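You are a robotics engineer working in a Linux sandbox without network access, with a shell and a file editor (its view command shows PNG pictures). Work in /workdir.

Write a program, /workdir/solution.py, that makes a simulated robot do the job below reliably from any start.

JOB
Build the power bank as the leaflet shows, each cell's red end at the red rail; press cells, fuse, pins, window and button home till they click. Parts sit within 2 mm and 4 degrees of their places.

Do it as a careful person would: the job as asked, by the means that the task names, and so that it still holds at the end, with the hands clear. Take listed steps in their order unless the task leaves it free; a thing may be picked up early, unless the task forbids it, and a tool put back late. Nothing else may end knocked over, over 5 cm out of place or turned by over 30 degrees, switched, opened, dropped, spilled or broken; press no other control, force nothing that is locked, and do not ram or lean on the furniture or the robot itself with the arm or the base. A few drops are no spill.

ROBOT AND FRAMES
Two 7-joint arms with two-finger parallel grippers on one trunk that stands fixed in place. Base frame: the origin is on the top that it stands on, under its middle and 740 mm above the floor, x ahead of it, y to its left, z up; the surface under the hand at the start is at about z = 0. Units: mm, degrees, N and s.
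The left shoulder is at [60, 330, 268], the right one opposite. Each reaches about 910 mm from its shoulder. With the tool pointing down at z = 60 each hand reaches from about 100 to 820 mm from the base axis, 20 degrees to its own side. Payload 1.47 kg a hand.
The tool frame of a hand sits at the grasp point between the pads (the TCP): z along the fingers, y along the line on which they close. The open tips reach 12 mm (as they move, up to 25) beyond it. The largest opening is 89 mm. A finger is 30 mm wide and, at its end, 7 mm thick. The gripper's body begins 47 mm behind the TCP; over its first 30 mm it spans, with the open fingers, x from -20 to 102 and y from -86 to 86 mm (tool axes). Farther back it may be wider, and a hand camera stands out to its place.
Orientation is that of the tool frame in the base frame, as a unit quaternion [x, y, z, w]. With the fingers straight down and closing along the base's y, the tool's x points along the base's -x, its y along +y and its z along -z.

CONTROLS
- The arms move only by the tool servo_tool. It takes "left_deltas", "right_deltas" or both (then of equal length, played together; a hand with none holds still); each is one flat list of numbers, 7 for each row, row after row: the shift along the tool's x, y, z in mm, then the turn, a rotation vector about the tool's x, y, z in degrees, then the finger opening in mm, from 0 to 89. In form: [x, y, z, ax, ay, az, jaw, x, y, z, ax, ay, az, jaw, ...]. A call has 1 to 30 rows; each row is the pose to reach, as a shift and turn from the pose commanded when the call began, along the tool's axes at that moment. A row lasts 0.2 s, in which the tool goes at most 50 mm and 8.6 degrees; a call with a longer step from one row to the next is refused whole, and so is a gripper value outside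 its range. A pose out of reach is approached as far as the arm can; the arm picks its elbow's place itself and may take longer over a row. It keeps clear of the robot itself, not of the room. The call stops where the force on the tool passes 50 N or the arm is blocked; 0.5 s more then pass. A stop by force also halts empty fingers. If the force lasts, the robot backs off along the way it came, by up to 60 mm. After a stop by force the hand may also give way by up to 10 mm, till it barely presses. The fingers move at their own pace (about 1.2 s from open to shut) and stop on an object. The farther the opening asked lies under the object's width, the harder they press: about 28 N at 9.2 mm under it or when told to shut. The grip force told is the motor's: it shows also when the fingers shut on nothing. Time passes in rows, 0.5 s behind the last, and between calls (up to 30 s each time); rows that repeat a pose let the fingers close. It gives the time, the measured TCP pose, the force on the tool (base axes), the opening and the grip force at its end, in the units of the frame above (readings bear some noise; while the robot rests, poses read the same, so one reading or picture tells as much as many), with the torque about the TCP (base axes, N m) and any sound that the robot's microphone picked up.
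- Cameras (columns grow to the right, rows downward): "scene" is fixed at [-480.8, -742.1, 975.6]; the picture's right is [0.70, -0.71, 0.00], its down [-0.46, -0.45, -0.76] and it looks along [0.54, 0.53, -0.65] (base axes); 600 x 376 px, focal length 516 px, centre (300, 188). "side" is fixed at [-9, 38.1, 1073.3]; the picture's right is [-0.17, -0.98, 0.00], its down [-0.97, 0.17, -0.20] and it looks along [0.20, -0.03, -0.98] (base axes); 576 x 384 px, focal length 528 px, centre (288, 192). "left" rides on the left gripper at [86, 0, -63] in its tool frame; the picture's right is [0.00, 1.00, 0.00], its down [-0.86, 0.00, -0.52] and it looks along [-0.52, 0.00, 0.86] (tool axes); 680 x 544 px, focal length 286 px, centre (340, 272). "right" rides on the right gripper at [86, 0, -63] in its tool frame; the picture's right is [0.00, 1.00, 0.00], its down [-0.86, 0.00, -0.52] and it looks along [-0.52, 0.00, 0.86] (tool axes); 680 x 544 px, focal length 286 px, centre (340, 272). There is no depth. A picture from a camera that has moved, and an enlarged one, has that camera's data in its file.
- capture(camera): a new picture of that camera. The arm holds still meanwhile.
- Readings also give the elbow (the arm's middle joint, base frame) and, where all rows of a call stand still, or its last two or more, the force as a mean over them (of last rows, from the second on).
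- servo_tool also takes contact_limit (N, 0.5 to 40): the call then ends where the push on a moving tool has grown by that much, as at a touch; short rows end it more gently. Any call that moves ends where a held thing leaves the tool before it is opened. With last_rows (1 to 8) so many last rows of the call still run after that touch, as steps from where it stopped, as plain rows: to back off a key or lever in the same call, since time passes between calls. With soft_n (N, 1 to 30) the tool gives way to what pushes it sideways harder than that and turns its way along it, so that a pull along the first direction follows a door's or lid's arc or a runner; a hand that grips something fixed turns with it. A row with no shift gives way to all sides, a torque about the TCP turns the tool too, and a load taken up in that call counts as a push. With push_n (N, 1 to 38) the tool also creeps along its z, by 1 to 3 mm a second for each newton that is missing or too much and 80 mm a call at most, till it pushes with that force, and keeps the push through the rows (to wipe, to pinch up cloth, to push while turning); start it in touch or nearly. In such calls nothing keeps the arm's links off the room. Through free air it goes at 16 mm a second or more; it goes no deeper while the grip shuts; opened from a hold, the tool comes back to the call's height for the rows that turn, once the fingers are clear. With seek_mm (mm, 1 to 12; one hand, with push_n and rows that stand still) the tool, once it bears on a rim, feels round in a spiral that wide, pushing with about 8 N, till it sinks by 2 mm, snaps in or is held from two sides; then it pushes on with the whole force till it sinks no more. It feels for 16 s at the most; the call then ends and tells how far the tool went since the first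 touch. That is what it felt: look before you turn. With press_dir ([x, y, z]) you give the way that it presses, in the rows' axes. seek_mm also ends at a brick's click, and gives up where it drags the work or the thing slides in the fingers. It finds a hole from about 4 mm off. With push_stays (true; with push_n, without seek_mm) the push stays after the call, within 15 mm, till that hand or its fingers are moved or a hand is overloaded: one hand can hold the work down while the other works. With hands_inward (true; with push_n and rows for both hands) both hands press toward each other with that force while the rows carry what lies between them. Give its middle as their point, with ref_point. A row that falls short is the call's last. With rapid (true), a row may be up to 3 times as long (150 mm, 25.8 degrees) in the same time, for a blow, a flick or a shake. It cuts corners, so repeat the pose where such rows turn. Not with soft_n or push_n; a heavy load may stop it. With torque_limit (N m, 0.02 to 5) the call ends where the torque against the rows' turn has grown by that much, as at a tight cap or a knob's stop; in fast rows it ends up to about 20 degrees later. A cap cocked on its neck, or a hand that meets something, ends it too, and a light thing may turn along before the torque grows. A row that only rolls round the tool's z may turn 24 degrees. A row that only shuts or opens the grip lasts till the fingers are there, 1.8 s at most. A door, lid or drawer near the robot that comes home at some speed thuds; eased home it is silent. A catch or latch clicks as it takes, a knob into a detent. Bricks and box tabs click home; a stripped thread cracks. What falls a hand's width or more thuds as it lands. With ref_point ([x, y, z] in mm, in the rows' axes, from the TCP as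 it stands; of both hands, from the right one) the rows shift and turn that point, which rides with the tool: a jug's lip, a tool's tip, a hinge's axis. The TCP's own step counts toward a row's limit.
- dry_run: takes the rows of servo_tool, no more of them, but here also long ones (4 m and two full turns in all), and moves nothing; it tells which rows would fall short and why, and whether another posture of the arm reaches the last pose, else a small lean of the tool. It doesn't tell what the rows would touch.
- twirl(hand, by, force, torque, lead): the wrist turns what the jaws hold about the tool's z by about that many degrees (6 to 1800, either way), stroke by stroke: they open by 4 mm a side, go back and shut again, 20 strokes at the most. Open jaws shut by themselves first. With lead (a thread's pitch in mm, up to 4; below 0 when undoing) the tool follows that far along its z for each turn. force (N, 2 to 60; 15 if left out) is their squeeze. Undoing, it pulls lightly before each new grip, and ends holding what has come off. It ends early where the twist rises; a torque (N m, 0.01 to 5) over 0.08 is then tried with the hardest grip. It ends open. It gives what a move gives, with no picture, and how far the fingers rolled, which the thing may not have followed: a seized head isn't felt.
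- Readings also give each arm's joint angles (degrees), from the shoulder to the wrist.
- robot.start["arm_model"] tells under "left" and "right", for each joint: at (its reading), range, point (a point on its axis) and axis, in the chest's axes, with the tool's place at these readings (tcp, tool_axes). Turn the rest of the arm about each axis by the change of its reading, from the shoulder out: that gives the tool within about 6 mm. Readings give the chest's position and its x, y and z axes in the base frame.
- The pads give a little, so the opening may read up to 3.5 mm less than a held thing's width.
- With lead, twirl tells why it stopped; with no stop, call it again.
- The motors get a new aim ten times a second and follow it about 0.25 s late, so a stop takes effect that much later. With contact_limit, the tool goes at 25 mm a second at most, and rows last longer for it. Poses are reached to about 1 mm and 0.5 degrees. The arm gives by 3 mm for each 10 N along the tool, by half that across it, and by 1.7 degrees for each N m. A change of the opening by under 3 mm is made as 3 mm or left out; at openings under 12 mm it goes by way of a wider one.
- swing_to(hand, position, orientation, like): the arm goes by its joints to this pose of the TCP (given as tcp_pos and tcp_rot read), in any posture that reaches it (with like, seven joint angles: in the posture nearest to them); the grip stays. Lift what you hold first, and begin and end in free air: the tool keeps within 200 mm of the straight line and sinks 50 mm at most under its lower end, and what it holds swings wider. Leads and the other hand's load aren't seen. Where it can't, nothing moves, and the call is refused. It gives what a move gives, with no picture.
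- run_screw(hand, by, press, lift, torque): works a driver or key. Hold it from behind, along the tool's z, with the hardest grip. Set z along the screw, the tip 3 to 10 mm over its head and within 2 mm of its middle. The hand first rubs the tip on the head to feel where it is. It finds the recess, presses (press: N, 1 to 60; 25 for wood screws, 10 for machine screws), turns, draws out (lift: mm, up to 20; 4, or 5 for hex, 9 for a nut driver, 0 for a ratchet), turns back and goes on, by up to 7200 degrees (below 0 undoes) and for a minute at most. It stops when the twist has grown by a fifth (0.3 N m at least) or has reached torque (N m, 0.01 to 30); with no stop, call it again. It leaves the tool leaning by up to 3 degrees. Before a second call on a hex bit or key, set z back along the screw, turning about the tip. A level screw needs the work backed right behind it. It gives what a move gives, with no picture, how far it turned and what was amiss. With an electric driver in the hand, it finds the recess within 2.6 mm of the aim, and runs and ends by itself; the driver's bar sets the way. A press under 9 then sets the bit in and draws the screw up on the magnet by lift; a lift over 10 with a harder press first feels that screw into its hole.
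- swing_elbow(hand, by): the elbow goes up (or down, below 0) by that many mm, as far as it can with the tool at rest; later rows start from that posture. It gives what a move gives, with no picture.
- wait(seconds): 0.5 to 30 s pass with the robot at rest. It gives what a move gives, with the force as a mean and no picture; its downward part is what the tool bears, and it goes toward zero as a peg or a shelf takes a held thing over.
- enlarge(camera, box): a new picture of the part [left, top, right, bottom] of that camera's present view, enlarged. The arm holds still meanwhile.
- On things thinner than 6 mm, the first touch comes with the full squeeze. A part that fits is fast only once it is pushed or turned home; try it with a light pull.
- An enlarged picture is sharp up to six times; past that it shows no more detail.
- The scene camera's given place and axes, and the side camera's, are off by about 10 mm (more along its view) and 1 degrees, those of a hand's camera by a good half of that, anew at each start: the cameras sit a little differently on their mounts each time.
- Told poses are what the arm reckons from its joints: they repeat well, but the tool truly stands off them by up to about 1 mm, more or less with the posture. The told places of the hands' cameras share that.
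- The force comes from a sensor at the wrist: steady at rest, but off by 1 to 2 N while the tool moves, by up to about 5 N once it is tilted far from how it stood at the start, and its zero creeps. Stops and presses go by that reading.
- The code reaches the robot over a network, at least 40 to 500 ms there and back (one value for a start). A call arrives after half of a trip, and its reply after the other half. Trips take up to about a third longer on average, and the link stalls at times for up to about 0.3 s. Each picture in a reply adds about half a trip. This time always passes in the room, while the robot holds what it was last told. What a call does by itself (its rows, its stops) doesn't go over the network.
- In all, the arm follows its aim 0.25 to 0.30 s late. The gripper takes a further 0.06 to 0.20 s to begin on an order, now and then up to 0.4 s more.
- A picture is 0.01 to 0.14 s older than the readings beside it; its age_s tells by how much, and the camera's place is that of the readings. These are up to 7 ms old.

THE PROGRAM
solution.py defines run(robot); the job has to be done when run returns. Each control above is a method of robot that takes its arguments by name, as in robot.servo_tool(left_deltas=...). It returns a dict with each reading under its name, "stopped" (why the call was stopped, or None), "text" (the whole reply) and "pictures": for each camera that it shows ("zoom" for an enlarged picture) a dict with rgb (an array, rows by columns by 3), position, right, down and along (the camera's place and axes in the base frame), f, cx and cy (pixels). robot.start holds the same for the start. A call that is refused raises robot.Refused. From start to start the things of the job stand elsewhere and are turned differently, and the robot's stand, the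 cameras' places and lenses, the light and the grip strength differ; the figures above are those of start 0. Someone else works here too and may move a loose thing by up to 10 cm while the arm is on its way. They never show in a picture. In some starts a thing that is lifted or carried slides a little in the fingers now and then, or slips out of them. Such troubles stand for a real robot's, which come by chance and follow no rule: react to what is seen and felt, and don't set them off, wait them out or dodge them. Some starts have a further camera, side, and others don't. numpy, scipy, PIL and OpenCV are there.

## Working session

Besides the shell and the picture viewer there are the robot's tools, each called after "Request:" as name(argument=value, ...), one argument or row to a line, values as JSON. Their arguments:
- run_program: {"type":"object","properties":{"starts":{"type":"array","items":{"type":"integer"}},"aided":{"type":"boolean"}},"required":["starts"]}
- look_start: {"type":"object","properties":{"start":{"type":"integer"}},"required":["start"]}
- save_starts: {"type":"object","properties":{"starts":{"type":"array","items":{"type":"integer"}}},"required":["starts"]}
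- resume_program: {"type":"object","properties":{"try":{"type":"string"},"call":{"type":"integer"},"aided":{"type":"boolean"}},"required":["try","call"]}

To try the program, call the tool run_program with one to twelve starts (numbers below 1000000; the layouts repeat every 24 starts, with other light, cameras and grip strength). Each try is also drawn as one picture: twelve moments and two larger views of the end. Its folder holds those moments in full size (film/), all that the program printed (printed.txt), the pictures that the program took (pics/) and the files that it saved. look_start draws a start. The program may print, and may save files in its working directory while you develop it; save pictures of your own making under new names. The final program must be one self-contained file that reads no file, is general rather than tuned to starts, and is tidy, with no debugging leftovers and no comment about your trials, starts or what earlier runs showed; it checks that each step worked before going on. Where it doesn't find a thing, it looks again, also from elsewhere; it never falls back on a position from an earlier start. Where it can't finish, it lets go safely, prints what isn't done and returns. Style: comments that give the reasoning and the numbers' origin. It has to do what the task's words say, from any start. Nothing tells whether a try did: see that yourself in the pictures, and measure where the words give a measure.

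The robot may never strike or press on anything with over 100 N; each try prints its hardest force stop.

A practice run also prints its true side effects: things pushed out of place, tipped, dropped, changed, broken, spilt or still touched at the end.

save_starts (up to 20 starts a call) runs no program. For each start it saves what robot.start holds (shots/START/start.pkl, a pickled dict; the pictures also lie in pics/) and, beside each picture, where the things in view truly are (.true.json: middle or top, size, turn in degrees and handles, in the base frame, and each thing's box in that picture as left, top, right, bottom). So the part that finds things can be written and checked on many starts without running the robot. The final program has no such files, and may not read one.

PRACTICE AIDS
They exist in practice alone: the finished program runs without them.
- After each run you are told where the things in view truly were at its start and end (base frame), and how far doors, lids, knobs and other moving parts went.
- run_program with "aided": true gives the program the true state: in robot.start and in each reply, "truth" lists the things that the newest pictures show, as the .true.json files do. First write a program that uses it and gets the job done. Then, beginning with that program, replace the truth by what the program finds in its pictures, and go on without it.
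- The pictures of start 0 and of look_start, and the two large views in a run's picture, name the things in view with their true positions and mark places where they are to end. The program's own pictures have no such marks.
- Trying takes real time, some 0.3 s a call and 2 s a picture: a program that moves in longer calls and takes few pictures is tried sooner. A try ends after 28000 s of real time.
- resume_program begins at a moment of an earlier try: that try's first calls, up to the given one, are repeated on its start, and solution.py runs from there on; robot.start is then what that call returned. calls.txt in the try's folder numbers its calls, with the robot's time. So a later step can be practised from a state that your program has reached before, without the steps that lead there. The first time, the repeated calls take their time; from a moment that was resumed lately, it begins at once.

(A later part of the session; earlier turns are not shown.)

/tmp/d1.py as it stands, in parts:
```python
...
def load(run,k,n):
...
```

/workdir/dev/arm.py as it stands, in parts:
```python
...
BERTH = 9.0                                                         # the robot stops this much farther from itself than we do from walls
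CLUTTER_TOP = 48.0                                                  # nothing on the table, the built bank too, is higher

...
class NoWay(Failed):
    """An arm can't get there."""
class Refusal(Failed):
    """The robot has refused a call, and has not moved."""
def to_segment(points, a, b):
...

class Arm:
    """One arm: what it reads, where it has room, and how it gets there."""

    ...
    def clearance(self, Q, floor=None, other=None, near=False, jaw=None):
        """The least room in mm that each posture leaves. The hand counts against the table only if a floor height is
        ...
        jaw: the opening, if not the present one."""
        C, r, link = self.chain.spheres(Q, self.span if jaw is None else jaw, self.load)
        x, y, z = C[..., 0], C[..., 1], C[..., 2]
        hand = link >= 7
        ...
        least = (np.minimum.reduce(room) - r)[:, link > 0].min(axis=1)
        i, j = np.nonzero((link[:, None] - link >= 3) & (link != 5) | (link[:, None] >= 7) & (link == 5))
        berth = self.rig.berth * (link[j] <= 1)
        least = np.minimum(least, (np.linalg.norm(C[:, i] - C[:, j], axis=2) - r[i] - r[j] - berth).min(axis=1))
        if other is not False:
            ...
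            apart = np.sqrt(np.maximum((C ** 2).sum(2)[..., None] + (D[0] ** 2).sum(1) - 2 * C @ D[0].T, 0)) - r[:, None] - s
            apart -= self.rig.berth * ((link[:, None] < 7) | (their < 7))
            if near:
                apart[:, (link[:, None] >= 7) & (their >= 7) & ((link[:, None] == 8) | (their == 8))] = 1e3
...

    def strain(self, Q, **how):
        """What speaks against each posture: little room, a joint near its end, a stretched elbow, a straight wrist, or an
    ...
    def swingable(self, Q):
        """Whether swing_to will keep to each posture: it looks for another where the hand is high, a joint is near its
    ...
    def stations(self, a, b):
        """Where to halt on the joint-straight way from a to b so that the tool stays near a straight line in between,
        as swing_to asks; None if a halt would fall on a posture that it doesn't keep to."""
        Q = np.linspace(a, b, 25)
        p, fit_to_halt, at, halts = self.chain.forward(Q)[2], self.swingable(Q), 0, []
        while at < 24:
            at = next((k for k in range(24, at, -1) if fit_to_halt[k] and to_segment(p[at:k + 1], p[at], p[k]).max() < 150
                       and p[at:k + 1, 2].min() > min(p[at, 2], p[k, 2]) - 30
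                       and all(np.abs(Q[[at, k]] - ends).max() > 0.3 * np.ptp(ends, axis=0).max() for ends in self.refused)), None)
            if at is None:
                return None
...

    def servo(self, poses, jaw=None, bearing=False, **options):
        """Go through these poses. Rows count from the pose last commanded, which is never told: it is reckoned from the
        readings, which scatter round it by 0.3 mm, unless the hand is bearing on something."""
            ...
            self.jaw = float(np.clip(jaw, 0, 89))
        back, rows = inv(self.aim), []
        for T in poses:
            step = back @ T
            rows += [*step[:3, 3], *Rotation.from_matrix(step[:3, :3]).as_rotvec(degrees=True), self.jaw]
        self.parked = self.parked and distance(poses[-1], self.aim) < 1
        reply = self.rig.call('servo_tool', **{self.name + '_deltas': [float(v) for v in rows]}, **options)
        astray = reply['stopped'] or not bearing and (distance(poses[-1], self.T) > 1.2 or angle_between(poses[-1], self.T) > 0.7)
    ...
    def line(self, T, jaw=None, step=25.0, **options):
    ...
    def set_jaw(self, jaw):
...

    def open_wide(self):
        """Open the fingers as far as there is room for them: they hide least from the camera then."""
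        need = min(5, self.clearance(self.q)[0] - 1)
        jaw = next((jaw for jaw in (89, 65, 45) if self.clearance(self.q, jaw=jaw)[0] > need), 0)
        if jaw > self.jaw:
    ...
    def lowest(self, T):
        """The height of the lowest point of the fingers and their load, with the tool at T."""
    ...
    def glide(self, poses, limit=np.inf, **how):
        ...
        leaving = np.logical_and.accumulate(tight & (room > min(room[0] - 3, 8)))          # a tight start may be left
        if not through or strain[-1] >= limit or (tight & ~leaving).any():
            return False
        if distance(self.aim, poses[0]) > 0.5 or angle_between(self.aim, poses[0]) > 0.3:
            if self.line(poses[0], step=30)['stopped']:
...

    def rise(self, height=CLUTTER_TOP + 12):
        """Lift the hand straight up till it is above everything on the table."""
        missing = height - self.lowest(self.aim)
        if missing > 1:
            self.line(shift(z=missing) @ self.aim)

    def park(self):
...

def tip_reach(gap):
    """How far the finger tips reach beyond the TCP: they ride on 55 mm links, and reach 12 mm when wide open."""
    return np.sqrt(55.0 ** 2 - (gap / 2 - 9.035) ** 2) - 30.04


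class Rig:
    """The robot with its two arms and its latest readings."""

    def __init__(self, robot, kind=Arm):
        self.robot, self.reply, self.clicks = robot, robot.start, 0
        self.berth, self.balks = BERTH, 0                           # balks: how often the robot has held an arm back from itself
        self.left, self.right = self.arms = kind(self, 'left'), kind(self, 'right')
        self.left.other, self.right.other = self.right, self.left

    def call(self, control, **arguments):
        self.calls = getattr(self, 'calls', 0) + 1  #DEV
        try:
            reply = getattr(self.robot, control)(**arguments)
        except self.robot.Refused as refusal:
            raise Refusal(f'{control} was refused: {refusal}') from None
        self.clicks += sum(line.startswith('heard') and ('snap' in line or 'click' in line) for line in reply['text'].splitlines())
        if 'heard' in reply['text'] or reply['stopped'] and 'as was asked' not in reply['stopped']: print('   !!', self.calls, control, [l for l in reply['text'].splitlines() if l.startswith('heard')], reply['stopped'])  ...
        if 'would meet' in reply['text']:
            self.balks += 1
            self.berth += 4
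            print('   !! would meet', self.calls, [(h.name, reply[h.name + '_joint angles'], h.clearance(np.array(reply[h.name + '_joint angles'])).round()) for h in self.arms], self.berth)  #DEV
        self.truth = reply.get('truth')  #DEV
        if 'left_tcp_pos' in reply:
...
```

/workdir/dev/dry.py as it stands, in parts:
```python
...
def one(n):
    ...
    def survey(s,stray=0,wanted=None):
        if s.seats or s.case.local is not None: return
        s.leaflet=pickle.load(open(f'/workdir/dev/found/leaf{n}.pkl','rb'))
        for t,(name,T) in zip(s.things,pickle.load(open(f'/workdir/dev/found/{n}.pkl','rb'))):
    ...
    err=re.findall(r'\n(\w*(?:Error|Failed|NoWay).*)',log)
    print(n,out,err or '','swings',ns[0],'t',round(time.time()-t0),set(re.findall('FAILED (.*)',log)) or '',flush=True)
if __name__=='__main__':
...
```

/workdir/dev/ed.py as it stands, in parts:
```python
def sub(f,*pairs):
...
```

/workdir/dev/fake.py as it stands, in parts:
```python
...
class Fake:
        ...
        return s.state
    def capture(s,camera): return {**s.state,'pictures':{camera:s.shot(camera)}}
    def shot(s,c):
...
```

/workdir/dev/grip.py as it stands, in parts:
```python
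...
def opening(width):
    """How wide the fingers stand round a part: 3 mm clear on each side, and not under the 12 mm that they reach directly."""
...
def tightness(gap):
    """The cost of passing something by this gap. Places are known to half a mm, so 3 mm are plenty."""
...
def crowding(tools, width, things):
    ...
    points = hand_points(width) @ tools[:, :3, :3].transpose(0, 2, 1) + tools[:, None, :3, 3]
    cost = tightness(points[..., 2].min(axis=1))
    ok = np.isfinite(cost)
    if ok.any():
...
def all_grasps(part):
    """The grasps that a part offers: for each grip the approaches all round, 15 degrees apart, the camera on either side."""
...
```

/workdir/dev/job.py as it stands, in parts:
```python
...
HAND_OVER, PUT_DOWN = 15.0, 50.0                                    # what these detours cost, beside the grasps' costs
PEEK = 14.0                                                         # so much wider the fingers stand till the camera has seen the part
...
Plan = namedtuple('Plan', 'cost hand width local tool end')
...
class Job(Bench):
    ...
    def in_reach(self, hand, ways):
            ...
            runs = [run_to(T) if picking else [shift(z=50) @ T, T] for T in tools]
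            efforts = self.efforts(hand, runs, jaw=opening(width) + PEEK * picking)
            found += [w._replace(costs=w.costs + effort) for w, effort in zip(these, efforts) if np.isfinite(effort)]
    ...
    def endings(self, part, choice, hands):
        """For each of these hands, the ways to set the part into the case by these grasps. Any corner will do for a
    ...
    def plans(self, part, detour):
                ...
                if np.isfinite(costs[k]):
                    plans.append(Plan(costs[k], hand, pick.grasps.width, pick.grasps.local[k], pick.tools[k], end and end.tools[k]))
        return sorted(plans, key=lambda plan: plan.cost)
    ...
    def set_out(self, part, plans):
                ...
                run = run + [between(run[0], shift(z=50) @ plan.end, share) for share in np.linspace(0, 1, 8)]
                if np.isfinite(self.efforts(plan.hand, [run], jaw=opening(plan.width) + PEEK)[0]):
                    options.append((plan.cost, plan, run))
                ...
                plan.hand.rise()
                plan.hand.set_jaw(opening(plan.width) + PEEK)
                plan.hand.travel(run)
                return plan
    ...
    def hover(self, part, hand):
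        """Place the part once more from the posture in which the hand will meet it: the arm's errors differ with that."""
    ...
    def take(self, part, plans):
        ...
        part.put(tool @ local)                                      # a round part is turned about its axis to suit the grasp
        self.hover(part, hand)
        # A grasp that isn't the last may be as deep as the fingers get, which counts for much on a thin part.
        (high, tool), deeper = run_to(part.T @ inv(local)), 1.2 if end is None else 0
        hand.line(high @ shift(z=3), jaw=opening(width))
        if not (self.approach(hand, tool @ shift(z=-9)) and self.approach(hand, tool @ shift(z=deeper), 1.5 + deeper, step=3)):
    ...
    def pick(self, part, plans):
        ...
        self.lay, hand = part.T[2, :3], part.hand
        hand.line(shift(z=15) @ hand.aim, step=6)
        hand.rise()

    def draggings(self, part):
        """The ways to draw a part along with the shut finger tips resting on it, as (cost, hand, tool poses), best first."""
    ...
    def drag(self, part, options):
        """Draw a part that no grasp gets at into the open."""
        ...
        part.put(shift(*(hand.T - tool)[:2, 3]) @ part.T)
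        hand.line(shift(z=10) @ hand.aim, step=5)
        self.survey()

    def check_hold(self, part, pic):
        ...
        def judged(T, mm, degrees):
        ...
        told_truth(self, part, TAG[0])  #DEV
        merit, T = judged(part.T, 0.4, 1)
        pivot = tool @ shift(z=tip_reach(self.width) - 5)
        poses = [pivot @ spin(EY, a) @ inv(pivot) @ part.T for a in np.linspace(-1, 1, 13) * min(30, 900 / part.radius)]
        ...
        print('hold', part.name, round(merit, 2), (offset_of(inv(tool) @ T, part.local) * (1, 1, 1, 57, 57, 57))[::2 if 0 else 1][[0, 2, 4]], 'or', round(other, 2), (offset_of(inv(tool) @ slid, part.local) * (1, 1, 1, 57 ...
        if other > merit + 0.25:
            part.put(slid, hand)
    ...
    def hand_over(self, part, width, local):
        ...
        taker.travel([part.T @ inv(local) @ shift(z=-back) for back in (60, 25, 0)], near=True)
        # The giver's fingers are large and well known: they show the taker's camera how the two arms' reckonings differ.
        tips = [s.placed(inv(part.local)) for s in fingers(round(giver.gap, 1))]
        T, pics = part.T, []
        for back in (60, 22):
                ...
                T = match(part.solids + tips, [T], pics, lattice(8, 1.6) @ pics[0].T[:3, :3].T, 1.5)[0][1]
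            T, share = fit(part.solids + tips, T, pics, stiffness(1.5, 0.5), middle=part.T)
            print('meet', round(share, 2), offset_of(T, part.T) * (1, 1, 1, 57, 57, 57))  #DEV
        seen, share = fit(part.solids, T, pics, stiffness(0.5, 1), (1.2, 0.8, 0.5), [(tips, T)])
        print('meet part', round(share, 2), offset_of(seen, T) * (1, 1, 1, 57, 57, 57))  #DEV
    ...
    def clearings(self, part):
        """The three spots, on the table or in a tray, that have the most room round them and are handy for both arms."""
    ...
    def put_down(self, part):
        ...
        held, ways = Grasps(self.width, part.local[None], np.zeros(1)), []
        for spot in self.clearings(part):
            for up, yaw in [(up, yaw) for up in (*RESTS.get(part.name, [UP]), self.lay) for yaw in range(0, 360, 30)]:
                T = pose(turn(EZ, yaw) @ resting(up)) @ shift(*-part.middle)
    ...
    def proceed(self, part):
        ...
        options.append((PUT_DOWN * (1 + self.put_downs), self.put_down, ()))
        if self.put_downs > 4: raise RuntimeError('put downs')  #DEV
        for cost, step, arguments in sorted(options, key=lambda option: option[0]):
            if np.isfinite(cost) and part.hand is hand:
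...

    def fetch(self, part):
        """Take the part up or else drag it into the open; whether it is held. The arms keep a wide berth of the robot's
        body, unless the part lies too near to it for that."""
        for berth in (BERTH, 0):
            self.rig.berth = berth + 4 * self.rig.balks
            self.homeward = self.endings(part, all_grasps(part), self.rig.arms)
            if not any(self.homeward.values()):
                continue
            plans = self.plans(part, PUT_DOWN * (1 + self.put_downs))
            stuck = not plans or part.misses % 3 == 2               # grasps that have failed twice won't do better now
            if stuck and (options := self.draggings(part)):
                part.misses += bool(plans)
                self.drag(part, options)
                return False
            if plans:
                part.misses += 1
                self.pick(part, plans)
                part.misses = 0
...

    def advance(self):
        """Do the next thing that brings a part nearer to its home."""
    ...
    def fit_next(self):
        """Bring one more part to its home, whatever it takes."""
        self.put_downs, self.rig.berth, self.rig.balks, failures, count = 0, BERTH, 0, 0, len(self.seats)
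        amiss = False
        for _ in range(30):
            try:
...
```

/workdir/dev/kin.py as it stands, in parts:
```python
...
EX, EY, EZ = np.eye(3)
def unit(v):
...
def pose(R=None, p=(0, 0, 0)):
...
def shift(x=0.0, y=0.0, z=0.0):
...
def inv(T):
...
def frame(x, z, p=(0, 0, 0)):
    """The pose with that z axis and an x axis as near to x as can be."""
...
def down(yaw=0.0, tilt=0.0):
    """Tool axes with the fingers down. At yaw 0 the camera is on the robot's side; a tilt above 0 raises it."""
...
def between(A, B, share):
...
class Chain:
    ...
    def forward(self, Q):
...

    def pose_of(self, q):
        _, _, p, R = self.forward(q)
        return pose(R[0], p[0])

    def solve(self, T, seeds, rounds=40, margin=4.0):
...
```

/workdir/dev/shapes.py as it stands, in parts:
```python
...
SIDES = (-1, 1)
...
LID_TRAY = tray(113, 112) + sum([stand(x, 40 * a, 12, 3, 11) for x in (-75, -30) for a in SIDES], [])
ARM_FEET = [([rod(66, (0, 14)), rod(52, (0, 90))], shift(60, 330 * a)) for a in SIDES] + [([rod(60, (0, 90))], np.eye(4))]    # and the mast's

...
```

```bash
cd /workdir; cat dev/x5.py | head -20; cat dev/x4.py | sed -n 1,40p; head -c 1500 runs/032_start13/log.txt; echo; head -c 2000 runs/033_start47/log.txt; sed -n 241,372p dev/vis.py
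```

```text
def run(robot):
    rig=Rig(robot,Hand); L,R=rig.arms
    R.park(); L.park(); L.set_jaw(0)
    q0=np.array([98.4,36.,-87.9,119.4,68.7,107.1,152.2]); q=np.array([92.99,-12.07,-40.21,143.58,-8.39,49.7,-75.41]); m=(q0+q)/2
    def go(x):
        t=rig.reply['clock']
        try: L.swing(x)
        except Failed as e: pass
        print('   ',(L.q-x).round(),round(rig.reply['clock']-t,1),[l[:150] for l in rig.reply['text'].split('\n') if not l.startswith(KNOWN)])
    for tag,way in (('halves',[m,q]),('no roll',[np.r_[q[:6],q0[6]]]),('whole',[q]),('whole',[q]),('less roll',[np.r_[q[:6],0]])):
        for x in L.route(q0): L.swing(x)
        print(tag,(L.q-q0).round())
        for x in way: go(x)
import re
def run(robot):
    rig=Rig(robot,Hand); L,R=rig.arms; rng=np.random.default_rng(int(abs(robot.start['left_tcp_pos'][0]*10)))
    R.park(); L.park(); out=[]; t0=time.time()
    for hand,side in ((R,1),(L,1),(L,-1),(R,-1))*2:
        hand.other.park(); foot=np.array((60,330*side,0.)); n=0
        for _ in range(60):
            if n>=(13 if hand.chain.side!=side else 7) or time.time()-t0>420: break
            rig.berth=0
            d=turn(EZ,rng.uniform(-75,45)*side)[:,0]
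            z=unit(np.r_[rng.uniform(-1,1,2)*rng.uniform(0,1)**.5,-1])
            if z@d>0.15: continue
            Rt=frame(rng.normal(0,1,3),z)[:3,:3]
            at=lambda r,h: pose(Rt,foot+h*EZ+d*r-z*24)
            jaw=rng.choice([0,13,20,38]); 
            try:
                hand.set_jaw(jaw)
                if not len(hand.postures([[at(190,85),at(185,15)]],tries=30)[0]): continue
                hand.travel([at(190,85),at(185,15)])
            except Failed as e:
                continue
            n+=1; hand.set_jaw(jaw)
            for h in (10,45,85):
                poses=[at(184,h)]+[at(r,h) for r in range(180,64,-4)]
                back=inv(hand.aim); rows=[]
                for T in poses:
                    s=back@T; rows+=[*s[:3,3],*Rotation.from_matrix(s[:3,:3]).as_rotvec(degrees=True),jaw]
                t=robot.dry_run(**{hand.name+'_deltas':[float(v) for v in rows]})['text']
                q=hand.q; Q=[]
                for T in poses:
                    w,ok=hand.foresee([T],q); q=w[-1]; Q.append(q if ok else q*np.nan)
                out.append(dict(h=hand.name,side=side,gap=hand.gap,Q=np.array(Q),o=hand.other.q,og=hand.other.gap,t=t,poses=poses,real=None))
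            m=re.search(r'\(row (\d+): ([^;]*); short by ([\d.]+)',t)
            if m and 'meet' in m[2] and n%3==0 and int(m[1])>2:
                r=hand.line(poses[min(int(m[1])+1,29)],step=6,**({'contact_limit':5} if n%2 else {})); out[-1]['real']=(hand.q,hand.T,r['text'],n%2); hand.line(at(190,85))
            pickle.dump(out,open('out.pkl','wb'))
    builtins.print(len(out))
   !! would meet 17 [('left', [114.9, 39.9, -119.9, 129.8, 9.7, 55.3, -139.8], array([50.])), ('right', [84.9, 76.9, -58.6, 21.1, 62.3, 118.0, 168.8], array([24.]))] 4
SWING REFUSED right [95.3, 70.5, -66.1, 48.9, 58.0, 113.1, 151.6] [116.8, 57.1, -69.1, 86.4, 56.1, 76.9, 158.7] [114.9, 39.9, -119.9, 129.8, 9.7, 55.3, -139.8] 0.0 89.0
SWING REFUSED right [95.3, 70.5, -66.1, 48.9, 58.0, 113.1, 151.6] [109.6, 61.5, -68.1, 73.9, 56.7, 88.9, 156.4] [114.9, 39.9, -119.9, 129.8, 9.7, 55.3, -139.8] 0.0 89.0
SWING REFUSED right [95.3, 70.5, -66.1, 48.9, 58.0, 113.1, 151.6] [105.1, 64.3, -67.5, 66.1, 57.1, 96.5, 154.9] [114.9, 39.9, -119.9, 129.8, 9.7, 55.3, -139.8] 0.0 89.0
SWING REFUSED right [101.4, 66.2, -66.2, 59.9, 56.9, 102.2, 153.9] [109.6, 61.5, -68.1, 73.9, 56.7, 88.9, 156.4] [114.9, 39.9, -119.9, 129.8, 9.7, 55.3, -139.8] 0.0 89.0
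SWING REFUSED right [106.0, 62.2, -65.6, 68.8, 55.3, 93.1, 155.8] [116.8, 57.1, -69.1, 86.4, 56.1, 76.9, 158.7] [114.9, 39.9, -119.9, 129.8, 9.7, 55.3, -139.8] 0.0 89.0
SWING REFUSED right [106.0, 62.2, -65.6, 68.8, 55.3, 93.1, 155.8] [113.2, 58.8, -67.9, 80.5, 55.8, 82.3, 157.8] [114.9, 39.9, -119.9, 129.8, 9.7, 55.3, -139.8] 0.0 89.0
   !! would meet 42 [('left', [114.9, 39.9, -119.9, 129.8, 9.7, 55.3, -139.8], array([52.])), ('right', [17.5, 65.5, 69.3, 98.9, -27.3, 42.0, 59.8], array([21.]))] 4
   !! would meet 57 [('left', [114.9, 39.9, -119.9, 129.8, 9.7, 55.3, -139.8], array([55.])), ('right', [19.7, 65.4, 63.8, 104.1, -60.3, 16.2, 94.9], a
halves [ 0. -2.  1.  0. -1. -2.  1.]
    [ 1.  1. -1. -0.  0.  0. -0.] 3.2 []
    [ 3. -1. -3.  0. -1.  0.  1.] 3.1 []
no roll [-0. -3.  2.  0. -2. -2.  1.]
    [-4.  0.  4.  0.  1. -0. -1.] 2.4 []
whole [-0. -2.  1.  0. -2. -2.  1.]
    [-1.  0.  1. -0.  1.  0. -0.] 5.4 []
whole [ 0. -2.  1.  0. -1. -2.  1.]
    [-1.  0.  1. -0.  0.  0. -0.] 5.4 []
less roll [ 0. -2.  1.  0. -1. -2.  1.]
    [-2.  0.  2. -0.  1.  0. -1.] 4.0 []
    weight = np.array([s.weight for s in solids])[piece] * np.clip((strength - 0.015) / 0.06, 0, 1)
    return edge_rows(pic, world, normals, T[:3, 3]) / scale, offset / scale, weight, piece


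def stiffness(shifts, turns, axes=np.eye(3)):
    """The information in knowing a pose to within these mm and degrees, along these axes."""
    A = np.kron(np.eye(2), axes[:3, :3])
    return A @ np.diag(1 / np.r_[np.broadcast_to(shifts, 3), np.radians(np.broadcast_to(turns, 3))] ** 2) @ A.T


def offset_of(T, start):
    return np.r_[T[:3, 3] - start[:3, 3], Rotation.from_matrix(T[:3, :3] @ start[:3, :3].T).as_rotvec()]


VIEW_ERROR = stiffness(0.3, 0.05)                                   # how well the arm knows where its camera is


def solve_edges(terms, prior, drift, slack, tolerance):
    """One robust step for the unknowns and for each view's own error. terms: for each view its rows for the unknowns,
    its rows for its own error, offsets and weights. drift: how far the unknowns are from their prior's middle."""
    step, own = np.zeros(len(prior)), np.zeros_like(slack)
    for width in (2 * tolerance, tolerance, tolerance):
        H, g, kept = prior.copy(), -prior @ drift, []
        for (A, B, offset, weight), before, now in zip(terms, slack, own):
            w = weight / (1 + ((offset - A @ step - B @ now) / width) ** 2) ** 2 / 0.5 ** 2     # 0.5 mm: neighbours err alike
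            Aw, Bw = A.T * w, B.T * w
            spread = np.linalg.inv(Bw @ B + VIEW_ERROR)
            pull, link = Bw @ offset - VIEW_ERROR @ before, Aw @ B
            H += Aw @ A - link @ spread @ link.T
            g += Aw @ offset - link @ spread @ pull
            kept.append((spread, pull, link))
        step = np.linalg.solve(H, g)
        own = np.array([spread @ (pull - link.T @ step) for spread, pull, link in kept])
    return step, own


def fit(solids, T, pics, prior, reaches=(3, 2, 1.2, 0.8, 0.8), screens=(), middle=None):
    """The pose near T at which the thing's outline lies on edges in all the pictures, as the arm reckons it from where it
    took the last one, and the share of the outline that does."""
    middle = T if middle is None else middle
    slack = np.zeros((len(pics), 6))
    for reach in reaches:
        found = [edge_terms(pic, solids, moved(T, d), reach, screens) for pic, d in zip(pics, slack)]
        step, own = solve_edges([(A, A, offset, w) for A, offset, w, _ in found], prior, offset_of(T, middle), slack, reach / 2)
        T, slack = moved(T, step), slack + own
    hits, count = 0.0, 1e-9
    for pic, (A, offset, w, piece), d in zip(pics, found, own):
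        hits += np.sum(w * (np.abs(offset - A @ (step + d)) < 0.25 + 0.6 / pic.scale(T[:3, 3])))
        count += sum(solids[k].weight for k in piece)
    return moved(T, slack[-1]), hits / count


def lattice(radius, step, heights=(0,)):
    """Shifts on a level grid, at each of these heights."""
    line = np.arange(-int(radius / step), int(radius / step) + 1) * step
    return np.array([(x, y, z) for x in line for y in line for z in heights], float)


def agreement(pics, solids, T, shifts=np.zeros((1, 3)), blur=1.0, screens=()):
    """For each shift of the thing, how well its outline agrees with the pictures, from 0 to 1: blur mm inside it
    there should be the piece's colour, and as far outside something else."""
    total, count = np.zeros(len(shifts)), 10.0
    spacing = max(1.5 * blur, sum(s.radius for s in solids if s.colour) / 60)
    for pic in pics:
        world, _, normals, piece = visible_outline(pic, solids, T, spacing, screens)
        colours = np.array([s.colour or '' for s in solids])[piece]
        weight = np.array([s.weight for s in solids])[piece]
        for colour in sorted(set(colours)):
            these = colours == colour
            c = (apply(inv(pic.T), world[these])[:, None] + shifts @ pic.T[:3, :3]).astype(np.float32)
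            at = c[..., :2] * (np.float32(pic.f) / c[..., 2:]) + pic.centre.astype(np.float32)
            side = (normals[these, None] * max(blur * pic.scale(T[:3, 3]), 2.2)).astype(np.float32)
            value = np.clip((np.linalg.norm(sample(pic.smooth, at - side) - sample(pic.smooth, at + side), axis=2) - 0.02) / 0.08, 0, 1)
            if colour in COLOURS:
                value *= (0.2 + 0.8 * sample(pic.like(colour), at - side)) * (1 - 0.4 * sample(pic.like(colour), at + side))
            if colour == 'glass':                                   # any shadow is as dark, but has no bright frame
                value *= 0.2 + 0.8 * sample(pic.like('metal'), at + side)
            total += weight[these] @ (value * pic.inside(at))
        count += weight.sum()
    return total / count


def match(solids, poses, pics, shifts, blur=1.0, screens=()):
    """Each of the poses with the shift that suits it best, as (agreement, pose), the best first."""
    found = []
    for T in poses:
        scores = agreement(pics, solids, T, shifts, blur, screens)
        found.append((scores.max(), shift(*shifts[scores.argmax()]) @ T))
    return sorted(found, key=lambda f: -f[0])


def uncovered(pic, things, margin=2.5):
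    """1 where the picture shows none of these things and none of its own screens, else 0."""
    mask = np.ones(pic.rgb.shape[:2], np.uint8)
    for solids, T in (*things, *pic.screens):
        for solid in solids:
            points = apply(T, solid.points)
            if apply(inv(pic.T), points)[:, 2].min() > 5:
                hull = cv2.convexHull(np.clip(pic.project(points), -1e4, 1e4).round().astype(np.int32))
                cv2.fillConvexPoly(mask, hull, 0)
                cv2.polylines(mask, [hull], True, 0, int(2 * margin * pic.f / pic.eye[2]) + 1)
    return mask


TABLE_X, TABLE_Y = np.arange(20, 480, dtype=np.float32), np.arange(-480, 500, dtype=np.float32)    # where parts may be


def from_above(pic, image, z):
    """The image as a map of the table at height z, a pixel for each mm; 0 where it shows nothing."""
    lens = np.array([[pic.f, 0, pic.centre[0]], [0, pic.f, pic.centre[1]], [0, 0, 1]])
    H = lens @ pic.T[:3, :3].T @ np.column_stack([EX, EY, (TABLE_X[0], TABLE_Y[0], z) - pic.eye])
    ahead = H[2, 0] * (TABLE_X - TABLE_X[0]) + H[2, 1] * (TABLE_Y - TABLE_Y[0])[:, None] + H[2, 2] > 0
    return ahead * cv2.warpPerspective(image, H, (len(TABLE_X), len(TABLE_Y)), flags=cv2.INTER_LINEAR | cv2.WARP_INVERSE_MAP)


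def patches(pics, colour, z, known=(), thin=1):
    """The patches of a colour that the known things don't explain, as if they lay at height z: each one's middle,
    length and direction in degrees. What is thinner than thin mm is left out. The pictures are taken together, as the
    fingers hide a part of each, and then one by one, as glare bleaches colours in some."""
    votes, found = [], []
    for pic in pics:
        x, y, height = pic.eye.astype(np.float32)
        steep = 1 / (1 + ((TABLE_X - x) ** 2 + (TABLE_Y[:, None] - y) ** 2) / height ** 2) ** 3
        like = from_above(pic, pic.like(colour) * uncovered(pic, known), z)
        votes.append(steep * from_above(pic, uncovered(pic, ()), z) * (like - np.float32(115)))
    for vote in (sum(votes), *votes):
        mask = cv2.morphologyEx((vote > 0).astype(np.uint8), cv2.MORPH_OPEN, cv2.getStructuringElement(cv2.MORPH_ELLIPSE, (thin, thin)))
        for contour in cv2.findContours(mask, cv2.RETR_LIST, cv2.CHAIN_APPROX_SIMPLE)[0]:
            if cv2.contourArea(contour, True) < 0:                  # an outer border, not that of a hole
                (x, y), size, angle = cv2.minAreaRect(contour)
                found.append((np.array([TABLE_X[0] + x, TABLE_Y[0] + y, z], float), max(size) + 1, angle + 90 * (size[1] > size[0])))
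    return found
```

```bash
cd /workdir; python3 - <<'E'
import pickle,glob,collections,re
c=collections.Counter()
for f in glob.glob('/workdir/runs/03[23]_*/out.pkl'):
    for o in pickle.load(open(f,'rb')):
        c[re.sub(r'[\d.]+','N',o['t'])[:260]]+=1
for k,v in c.most_common(12): print(v,repr(k))
E
sed -n 87,126p dev/vis.py; sed -n 49,66p dev/vis.py
```

```text
35 "left hand would fall short: row N, N, N, N, N, N, N (row N: the arm would meet the robot's body; short by N mm and N degrees; no clear posture reaches the last pose from here)"
23 "right hand would fall short: row N, N, N, N, N, N, N, N (row N: the arm would meet the robot's body; short by N mm and N degrees; no clear posture reaches the last pose from here)"
22 "right hand would fall short: row N, N, N, N, N, N, N, N, N (row N: the arm would meet the robot's body; short by N mm and N degrees; no clear posture reaches the last pose from here)"
21 "left hand would fall short: row N, N, N, N, N, N, N, N (row N: the arm would meet the robot's body; short by N mm and N degrees; no clear posture reaches the last pose from here)"
18 "right hand would fall short: row N, N, N, N, N, N, N, N, N, N (row N: the arm would meet the robot's body; short by N mm and N degrees; no clear posture reaches the last pose from here)"
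18 "right hand would fall short: row N, N, N, N, N, N (row N: the arm would meet the robot's body; short by N mm and N degrees; no clear posture reaches the last pose from here)"
17 "left hand would fall short: row N, N, N, N, N, N (row N: the arm would meet the robot's body; short by N mm and N degrees; no clear posture reaches the last pose from here)"
15 "left hand would fall short: row N, N, N, N, N (row N: the arm would meet the robot's body; short by N mm and N degrees; no clear posture reaches the last pose from here)"
15 "left hand would fall short: row N, N, N, N, N, N, N, N, N, N, N, N (row N: the arm would meet the robot's body; short by N mm and N degrees; no clear posture reaches the last pose from here)"
15 "left hand would fall short: row N, N, N, N (row N: the arm would meet the robot's body; short by N mm and N degrees; no clear posture reaches the last pose from here)"
15 "left hand would fall short: row N, N, N, N, N, N, N, N, N (row N: the arm would meet the robot's body; short by N mm and N degrees; no clear posture reaches the last pose from here)"
14 "right hand would fall short: row N, N, N, N, N, N, N (row N: the arm would meet the robot's body; short by N mm and N degrees; no clear posture reaches the last pose from here)"
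def band(value, low, high, soft):
    return np.clip(np.minimum(value - low, high - value) / soft + 0.5, 0, 1)


# Hue (degrees), saturation and brightness of each colour; the bounds lie midway between the things' own colours.
COLOURS = {'red': ((-20, 13), (0.5, 2), (0.1, 2)), 'orange': ((14, 32), (0.52, 2), (0.12, 2)),
           'yellow': ((34, 64), (0.5, 2), (0.2, 2)), 'green': ((138, 175), (0.46, 2), (0.12, 2)),
           'pcb': ((95, 165), (0.33, 2), (0.06, 0.5)), 'blue': ((188, 228), (0.16, 2), (0.22, 2)),
           'white': ((-99, 400), (-1, 0.27), (0.36, 2)), 'grey': ((-99, 400), (-1, 0.22), (-1, 0.52)),
           'black': ((-99, 400), (-1, 2), (-1, 0.24)), 'metal': ((-99, 400), (-1, 0.25), (0.25, 2)),
           'glass': ((-99, 400), (-1, 2), (-1, 0.31))}


class Picture:
    """A picture with the true pose of its camera (x right, y down, z along the view) and what hides things in it."""

    def __init__(self, shot, camera, screens=()):
        self.rgb = shot['rgb']
        self.f, self.centre = shot['f'], np.array([shot['cx'], shot['cy']]) - 0.5     # pixel (0, 0) has its middle at 0.5
        self.T, self.screens = camera, list(screens)
        self.size = np.array(self.rgb.shape[1::-1])
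        # the square root evens out the edges in the shade and those in the light; whole numbers save memory
        self.smooth = cv2.GaussianBlur((np.sqrt(np.arange(256) / 255 + 0.01) * 65000).astype(np.uint16)[self.rgb], (0, 0), 0.7)
        self.maps = {}

    def like(self, colour):
        """How like that colour each pixel is, from 0 to 255."""
        if colour not in self.maps:
            planes = cv2.split(cv2.cvtColor(cv2.GaussianBlur(self.rgb, (0, 0), 0.6), cv2.COLOR_RGB2HSV_FULL))
            level = np.arange(256) / 256
            scales = ((level * 360 + 30) % 360 - 30, level, level)
            like = np.full(self.rgb.shape[:2], 255, np.uint8) if colour != 'white' else 255 - self.like('blue')    # trays in the glare
            for plane, scale, bounds, soft in zip(planes, scales, COLOURS[colour], (5, 0.1, 0.1)):
                like = cv2.multiply(like, cv2.LUT(plane, (255 * band(scale, *bounds, soft)).astype(np.uint8)), scale=1 / 255)
            self.maps[colour] = like
        return self.maps[colour]

    @property
    def eye(self):
        return self.T[:3, 3]
def gaps(points, things, most):
    """For sets of points (sets, points, 3): how near each set comes to each piece of these (solids, pose) that any
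    comes nearer than most. Below 0 is inside."""
    found = [np.full(len(points), float(most))]
    low, high = points.min(axis=0), points.max(axis=0)
    centres, spread = (low + high) / 2, np.linalg.norm(high - low, axis=1, keepdims=True) / 2
    for solids, T in things:
        local = apply(inv(T), centres)[:, None]
        outside = np.maximum(np.maximum([s.low for s in solids] - local, local - [s.high for s in solids]), 0)
        near = np.linalg.norm(outside, axis=2) < spread + 1.5 * most
        for k in np.nonzero(near.any(axis=0))[0]:
            planes = (solids[k].planes @ inv(T)).astype(np.float32)
            these = points[:, near[:, k]].astype(np.float32).reshape(-1, 3)
            gap = (planes[:, :3] @ these.T + planes[:, 3:]).max(axis=0).reshape(len(points), -1).min(axis=1)
            found.append(np.minimum(gap, most))
    return np.array(found)
```

```bash
cd /workdir; rm -rf dev_bak2; cp -r dev dev_bak2; cd dev; cat > /tmp/e.py <<'E'
import sys; sys.path.insert(0,'/workdir/dev')
from ed import *
sub('kin.py','''    def pose_of(self, q):
        _, _, p, R = self.forward(q)
        return pose(R[0], p[0])
''','''    def poses(self, Q):
        _, _, p, R = self.forward(Q)
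        T = np.tile(np.eye(4), (len(p), 1, 1))
        T[:, :3, :3], T[:, :3, 3] = R, p
        return T

    def pose_of(self, q):
        return self.poses(q)[0]
''')
sub('arm.py',
'''CLUTTER_TOP = 48.0 ''','''FEET = np.array([(60.0, 330.0, 0.0), (60.0, -330.0, 0.0)])          # under the shoulders
CLUTTER_TOP = 48.0 ''',
'''class Arm:
''','''def tip_reach(gap):
    """How far the finger tips reach beyond the TCP: they ride on 55 mm links, and reach 12 mm when wide open."""
    return np.sqrt(55.0 ** 2 - (gap / 2 - 9.035) ** 2) - 30.04


def foot_room(tools, gap):
    """How far the hand at each of these poses is from where the robot halts it short of an arm's foot. The hand's
    outermost spots and the two rounded boxes round a foot are fitted to what dry_run tells, to about 4 mm."""
    spots = np.array([(x, a * y, z) for a in (-1, 1) for x, y, z in
                      ((0, 0.54 * gap, tip_reach(gap) - 13), (1, 38 + 0.38 * gap, -50), (89.5, 4, -80), (-38, 13, -97))])
    points = (spots @ tools[:, :3, :3].transpose(0, 2, 1) + tools[:, None, :3, 3])[:, :, None] - FEET
    return np.min([np.linalg.norm(np.maximum(np.abs(points - middle) - half, 0), axis=-1).min(axis=(1, 2)) - radius
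                   for middle, half, radius in (((9, 0, 65), (19, 8, 12), 72), ((2, 0, 180), (7, 0, 100), 78.5))], axis=0)


class Arm:
''',
'''def tip_reach(gap):
    """How far the finger tips reach beyond the TCP: they ride on 55 mm links, and reach 12 mm when wide open."""
    return np.sqrt(55.0 ** 2 - (gap / 2 - 9.035) ** 2) - 30.04


class Rig:''','class Rig:',
'''        C, r, link = self.chain.spheres(Q, self.span if jaw is None else jaw, self.load)
''','''        jaw = self.span if jaw is None else jaw
        C, r, link = self.chain.spheres(Q, jaw, self.load)
''',
'''        i, j = np.nonzero((link[:, None] - link >= 3) & (link != 5) | (link[:, None] >= 7) & (link == 5))
        berth = self.rig.berth * (link[j] <= 1)
''','''        least = np.minimum(least, foot_room(self.chain.poses(Q), jaw) + 8)
        at_foot = hand[:, None] & (floor is None)                   # at work beside a foot, that finer measure decides
        i, j = np.nonzero((link[:, None] - link >= 3) & (link != 5) | (link[:, None] >= 7) & (link == 5))
        berth = np.where(at_foot & (link == 0), -15, BERTH * (link <= 1))[i, j]
''',
'''            apart -= self.rig.berth * ((link[:, None] < 7) | (their < 7))
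''','''            apart -= np.where(at_foot & (their == 0), -15, BERTH * ((link[:, None] < 7) | (their < 7)))
''',
'''        as swing_to asks; None if a halt would fall on a posture that it doesn't keep to."""
        Q = np.linspace(a, b, 25)
        p, fit_to_halt, at, halts = self.chain.forward(Q)[2], self.swingable(Q), 0, []
        while at < 24:
            at = next((k for k in range(24, at, -1) if fit_to_halt[k] and to_segment(p[at:k + 1], p[at], p[k]).max() < 150
                       and p[at:k + 1, 2].min() > min(p[at, 2], p[k, 2]) - 30
                       and all(np.abs(Q[[at, k]] - ends).max() > 0.3 * np.ptp(ends, axis=0).max() for ends in self.refused)), None)
''','''        as swing_to asks; None if a halt would fall on a posture that it doesn't keep to. Nor does it keep to that way
        if a load would tip by 50 degrees on it, or clearly more than at its end."""
        Q = np.linspace(a, b, 25)
        (_, _, p, R), fit_to_halt, at, halts = self.chain.forward(Q), self.swingable(Q), 0, []

        def direct(i, k):
            tips = np.degrees(np.arccos(np.clip(R[i:k + 1, 2] @ R[i, 2], -1, 1))) * bool(self.load)
            return (to_segment(p[i:k + 1], p[i], p[k]).max() < 150 and p[i:k + 1, 2].min() > min(p[i, 2], p[k, 2]) - 30
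                    and tips.max() < np.clip(tips[-1] + 7, 20, 42)
                    and all(np.abs(Q[[i, k]] - ends).max() > 0.3 * np.ptp(ends, axis=0).max() for ends in self.refused))

        while at < 24:
            at = next((k for k in range(24, at, -1) if fit_to_halt[k] and direct(at, k)), None)
''',
'''    def servo(self, poses, jaw=None, bearing=False, **options):
''','''    def rows(self, poses):
        steps = inv(self.aim) @ np.array(poses)
        rows = np.column_stack([steps[:, :3, 3], Rotation.from_matrix(steps[:, :3, :3]).as_rotvec(degrees=True), [self.jaw] * len(steps)])
        return {self.name + '_deltas': rows.ravel().tolist()}

    def permitted(self, poses):
        """Whether the robot, which keeps clear of itself by rules of its own, would servo through these poses."""
        text = self.rig.call('dry_run', **self.rows(poses))['text']
        print('   dry', self.name, text if 'fall short' in text else 'ok')  #DEV
        return 'fall short' not in text

    def servo(self, poses, jaw=None, bearing=False, **options):
''',
'''        back, rows = inv(self.aim), []
        for T in poses:
            step = back @ T
            rows += [*step[:3, 3], *Rotation.from_matrix(step[:3, :3]).as_rotvec(degrees=True), self.jaw]
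''','',
'''**{self.name + '_deltas': [float(v) for v in rows]}, **options)''','''**self.rows(poses), **options)''',
'''    def open_wide(self):
''','''    def open_wide(self, jaws=(89, 65, 45)):
''',
'''for jaw in (89, 65, 45) if''','for jaw in jaws if',
'''        if not through or strain[-1] >= limit or (tight & ~leaving).any():
            return False
''','''        if not through or strain[-1] >= limit or (tight & ~leaving).any() or room.min() < 28 and not self.permitted(poses):
            return False
''',
'''    def rise(self, height=CLUTTER_TOP + 12):
        """Lift the hand straight up till it is above everything on the table."""
        missing = height - self.lowest(self.aim)
        if missing > 1:
            self.line(shift(z=missing) @ self.aim)
''','''    def lift(self, height, step=25.0):
        """Lift the hand by that much: straight up or, beside an arm's foot, slanting away from it."""
        outward = unit((self.aim[:3, 3] - FEET[int(self.aim[1, 3] < 0)]) * (1, 1, 0))
        for slant in (0, 0.2, 0.4, 0.7):
            goal = shift(*height * (EZ + slant * outward)) @ self.aim
            room = foot_room(np.array([self.aim, *self.steps(self.aim, goal, 5)]), self.span)
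            if room.min() > min(room[0] - 0.5, 8):
                break
        self.line(goal, step=step)

    def rise(self):
        """Lift the hand till it is above everything on the table."""
        missing = CLUTTER_TOP + 12 - self.lowest(self.aim)
        if missing > 1:
            self.lift(missing)
''',
'''        self.berth, self.balks = BERTH, 0                           # balks: how often the robot has held an arm back from itself
''','',
'''            raise Refusal(f'{control} was refused: {refusal}') from None
''','''            raise Refusal(f'{control} was refused: {refusal}') from None
        if control == 'dry_run': return reply  #DEV
''',
'''        if 'would meet' in reply['text']:
            self.balks += 1
            self.berth += 4
            print('   !! would meet', self.calls, [(h.name, reply[h.name + '_joint angles'], h.clearance(np.array(reply[h.name + '_joint angles'])).round()) for h in self.arms], self.berth)  #DEV
''','''        if 'would meet' in reply['text']: print('   !! would meet', self.calls, [(h.name, reply[h.name + '_joint angles'], h.clearance(np.array(reply[h.name + '_joint angles'])).round()) for h in self.arms], 0)  #DEV
''')
sub('shapes.py','''shift(60, 330 * a)) for a in SIDES]''','''shift(*foot)) for foot in FEET]''')
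sub('grip.py','''    cost = tightness(points[..., 2].min(axis=1))
''','''    feet = np.min([foot_room(tools @ shift(z=-back), opening(width)) for back in (0, 30, 60)], axis=0)     # on its way down too
    cost = tightness(points[..., 2].min(axis=1)) + np.where(feet > 0.5, 0.3 * np.maximum(12 - feet, 0) ** 2, np.inf)
''')
sub('job.py',
'''jaw=opening(width) + PEEK * picking)''','''jaw=opening(width))''',
'''jaw=opening(plan.width) + PEEK)[0]''','''jaw=opening(plan.width))[0]''',
'''                plan.hand.set_jaw(opening(plan.width) + PEEK)
''','''                plan.hand.set_jaw(opening(plan.width))
''',
'''                    plans.append(Plan(costs[k], hand,''','''                    luck = self.random.uniform(0, 8 * part.misses)  # after a miss another grasp should get its turn
                    plans.append(Plan(costs[k] + luck, hand,''',
'''        self.hover(part, hand)
        # A grasp''','''        hand.open_wide([opening(width) + PEEK])
        self.hover(part, hand)
        # A grasp''',
'''        hand.line(shift(z=15) @ hand.aim, step=6)
''','''        hand.lift(15, step=6)
''',
'''        hand.line(shift(z=10) @ hand.aim, step=5)
        self.survey()''','''        hand.lift(10, step=5)
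        self.survey()''',
'''        merit, T = judged(part.T, 0.4, 1)
''','''        merit, T = judged(part.T, 1.5 if part.name in ('pin', 'button') else 0.4, 1)       # a round head tells its distance well
''',
'''other > merit + 0.25''','other > merit + 0.3',
'''        # The giver's fingers are large and well known: they show the taker's camera how the two arms' reckonings differ.
''','''        # The giver's fingers are large and well known: they show the taker's camera how the two arms' reckonings differ.
        # That holds across its view; along it, their size in the picture tells less than the arms do.
''',
'''            T, share = fit(part.solids + tips, T, pics, stiffness(1.5, 0.5), middle=part.T)
''','''            view = frame(pics[-1].T[:3, 0], part.place - pics[-1].eye)
            T, share = fit(part.solids + tips, T, pics, stiffness((1.5, 1.5, 0.03), 0.5, view), middle=part.T)
''',
'''pics, stiffness(0.5, 1), (1.2, 0.8, 0.5), [(tips, T)])''','''pics, stiffness((0.5, 0.5, 0.8), 1, view), (1.2, 0.8, 0.5), [(tips, T)])''',
'''        for spot in self.clearings(part):
''','''        spots = self.clearings(part)
        for spot in spots:
''',
'''        hand.other.park()
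        tool = tools[hand''','''        plumb = [pose(down(yaw)) for yaw in range(0, 360, 90)]      # failing those, it falls the last few mm as it is held
        tools += [shift(*spot + EZ * (2 - hand.lowest(T))) @ T for spot in spots[:2] for T in plumb]
        hand.other.park()
        tool = tools[hand''',
'''        if self.put_downs > 4: raise RuntimeError('put downs')  #DEV
''','',
'''        self.put_downs, self.rig.berth, self.rig.balks, failures, count = 0, BERTH, 0, 0, len(self.seats)
        amiss = False
''','''        self.put_downs, failures, amiss, count = 0, 0, False, len(self.seats)
''')
between('job.py','    def fetch(self, part):','    def advance(self):','''    def fetch(self, part):
        """Take the part up or else drag it into the open; whether it is held."""
        self.homeward = self.endings(part, all_grasps(part), self.rig.arms)
        if not any(self.homeward.values()):
            raise NoWay(f'no hand can bring the {part.name} home')
        plans = self.plans(part, PUT_DOWN * (1 + self.put_downs))
        stuck = not plans or part.misses % 4 == 3                   # grasps that have failed three times won't do better now
        if stuck and (options := self.draggings(part)):
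            part.misses += bool(plans)
            self.drag(part, options)
            return False
        part.misses += 1
        self.pick(part, plans)
        part.misses = 0
        return True

''')
sub('fake.py','''    def capture(s,camera)''','''    def dry_run(s,**k): return {'text':'ok','stopped':None}
    def capture(s,camera)''')
sub('dry.py',"'swings',ns[0],","'swings',ns[0],'dry',log.count('   dry '),")
E
python3 /tmp/e.py && python3 mk.py && export OMP_NUM_THREADS=1 OPENBLAS_NUM_THREADS=1 && timeout 570 python3 dry.py 13 6 18 23 3 0 8 10
```

```text
13 boa:r20 tor:r65l23p fus:r91r45phD cel:l23 cel:l16 cel:l19 cel:r20 cel:l19 cel:r20 pad:l53 pad:l16 lid:r9 pin:r54h pin:l50h pin:r45hD pin:r69l35phN win:l15 but:r14 end:   swings 160 dry 12 t 111 
6 boa:l7r33CN tor:l22 fus:l82l44ph cel:l24 cel:l19 cel:l18 cel:l20 cel:l17 cel:l15 pad:r52 pad:l16 lid:l10 pin:l9 pin:l109l42ph pin:r113r43ph! pin:!  ['NoWay: no hand can get at the pin'] swings 109 dry 24 t 120 {'no hand can get at the pin'}
18 boa:l9r21C tor:l66l17p fus:r83l44ph cel:l19 cel:l19 cel:l16 cel:l16 cel:l18 cel:l20 pad:l16 pad:l54 lid:l9 pin:r50h pin:r43h pin:r54hN pin:r66l35ph win:r23 but:l11 end:   swings 127 dry 9 t 99 
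23 boa:r21 tor:r24 fus:l76r44ph cel:l32 cel:l21 cel:l18 cel:l18 cel:l16 cel:l15 pad:r50 pad:l16 lid:l9N pin:r106r35ph pin:r41h pin:l88r44ph pin:l74r37ph win:r40 but:r16 end:   swings 137 dry 9 t 110 
3 boa:r19 tor:l38 fus:r59h cel:l17 cel:l31 cel:l19 cel:l17 cel:l17 cel:l16 pad:r54 pad:l16 lid:l9 pin:r98l43ph pin:r74r36phD pin:r74l36ph pin:l91r40phD win:l40 but:l12 end:   swings 132 dry 22 t 120 
0 boa:l18l22C tor:r71l16p fus:l104l50ph cel:l20 cel:l18 cel:l17 cel:l17 cel:r25 cel:r20 pad:r54 pad:l17 lid:l10 pin:r13 pin:l40hD! pin:r49h pin:!  ['NoWay: no hand can get at the pin'] swings 119 dry 28 t 106 {'no hand can get at the pin'}
10 boa:l8l15C tor:l75l19p fus:l58h cel:r23 cel:r26 cel:l18 cel:l18 cel:l17 cel:l16 pad:l15 pad:l50 lid:l9 pin:r70r35phN pin:l65l35ph pin:r69l36ph pin:r42h win:r25 but:l11 end:   swings 125 dry 9 t 115 
8 boa:l5r20C tor:r100l15p fus:r124l49phDD cel:l18 cel:l18 cel:l18 cel:r20 cel:l19 cel:l20 pad:l16 pad:l55 lid:r9 pin:l50h pin:r69l35ph pin:l65r36ph pin:l63l35ph win:l30 but:l5 end:   swings 102 dry 11 t 121 
```

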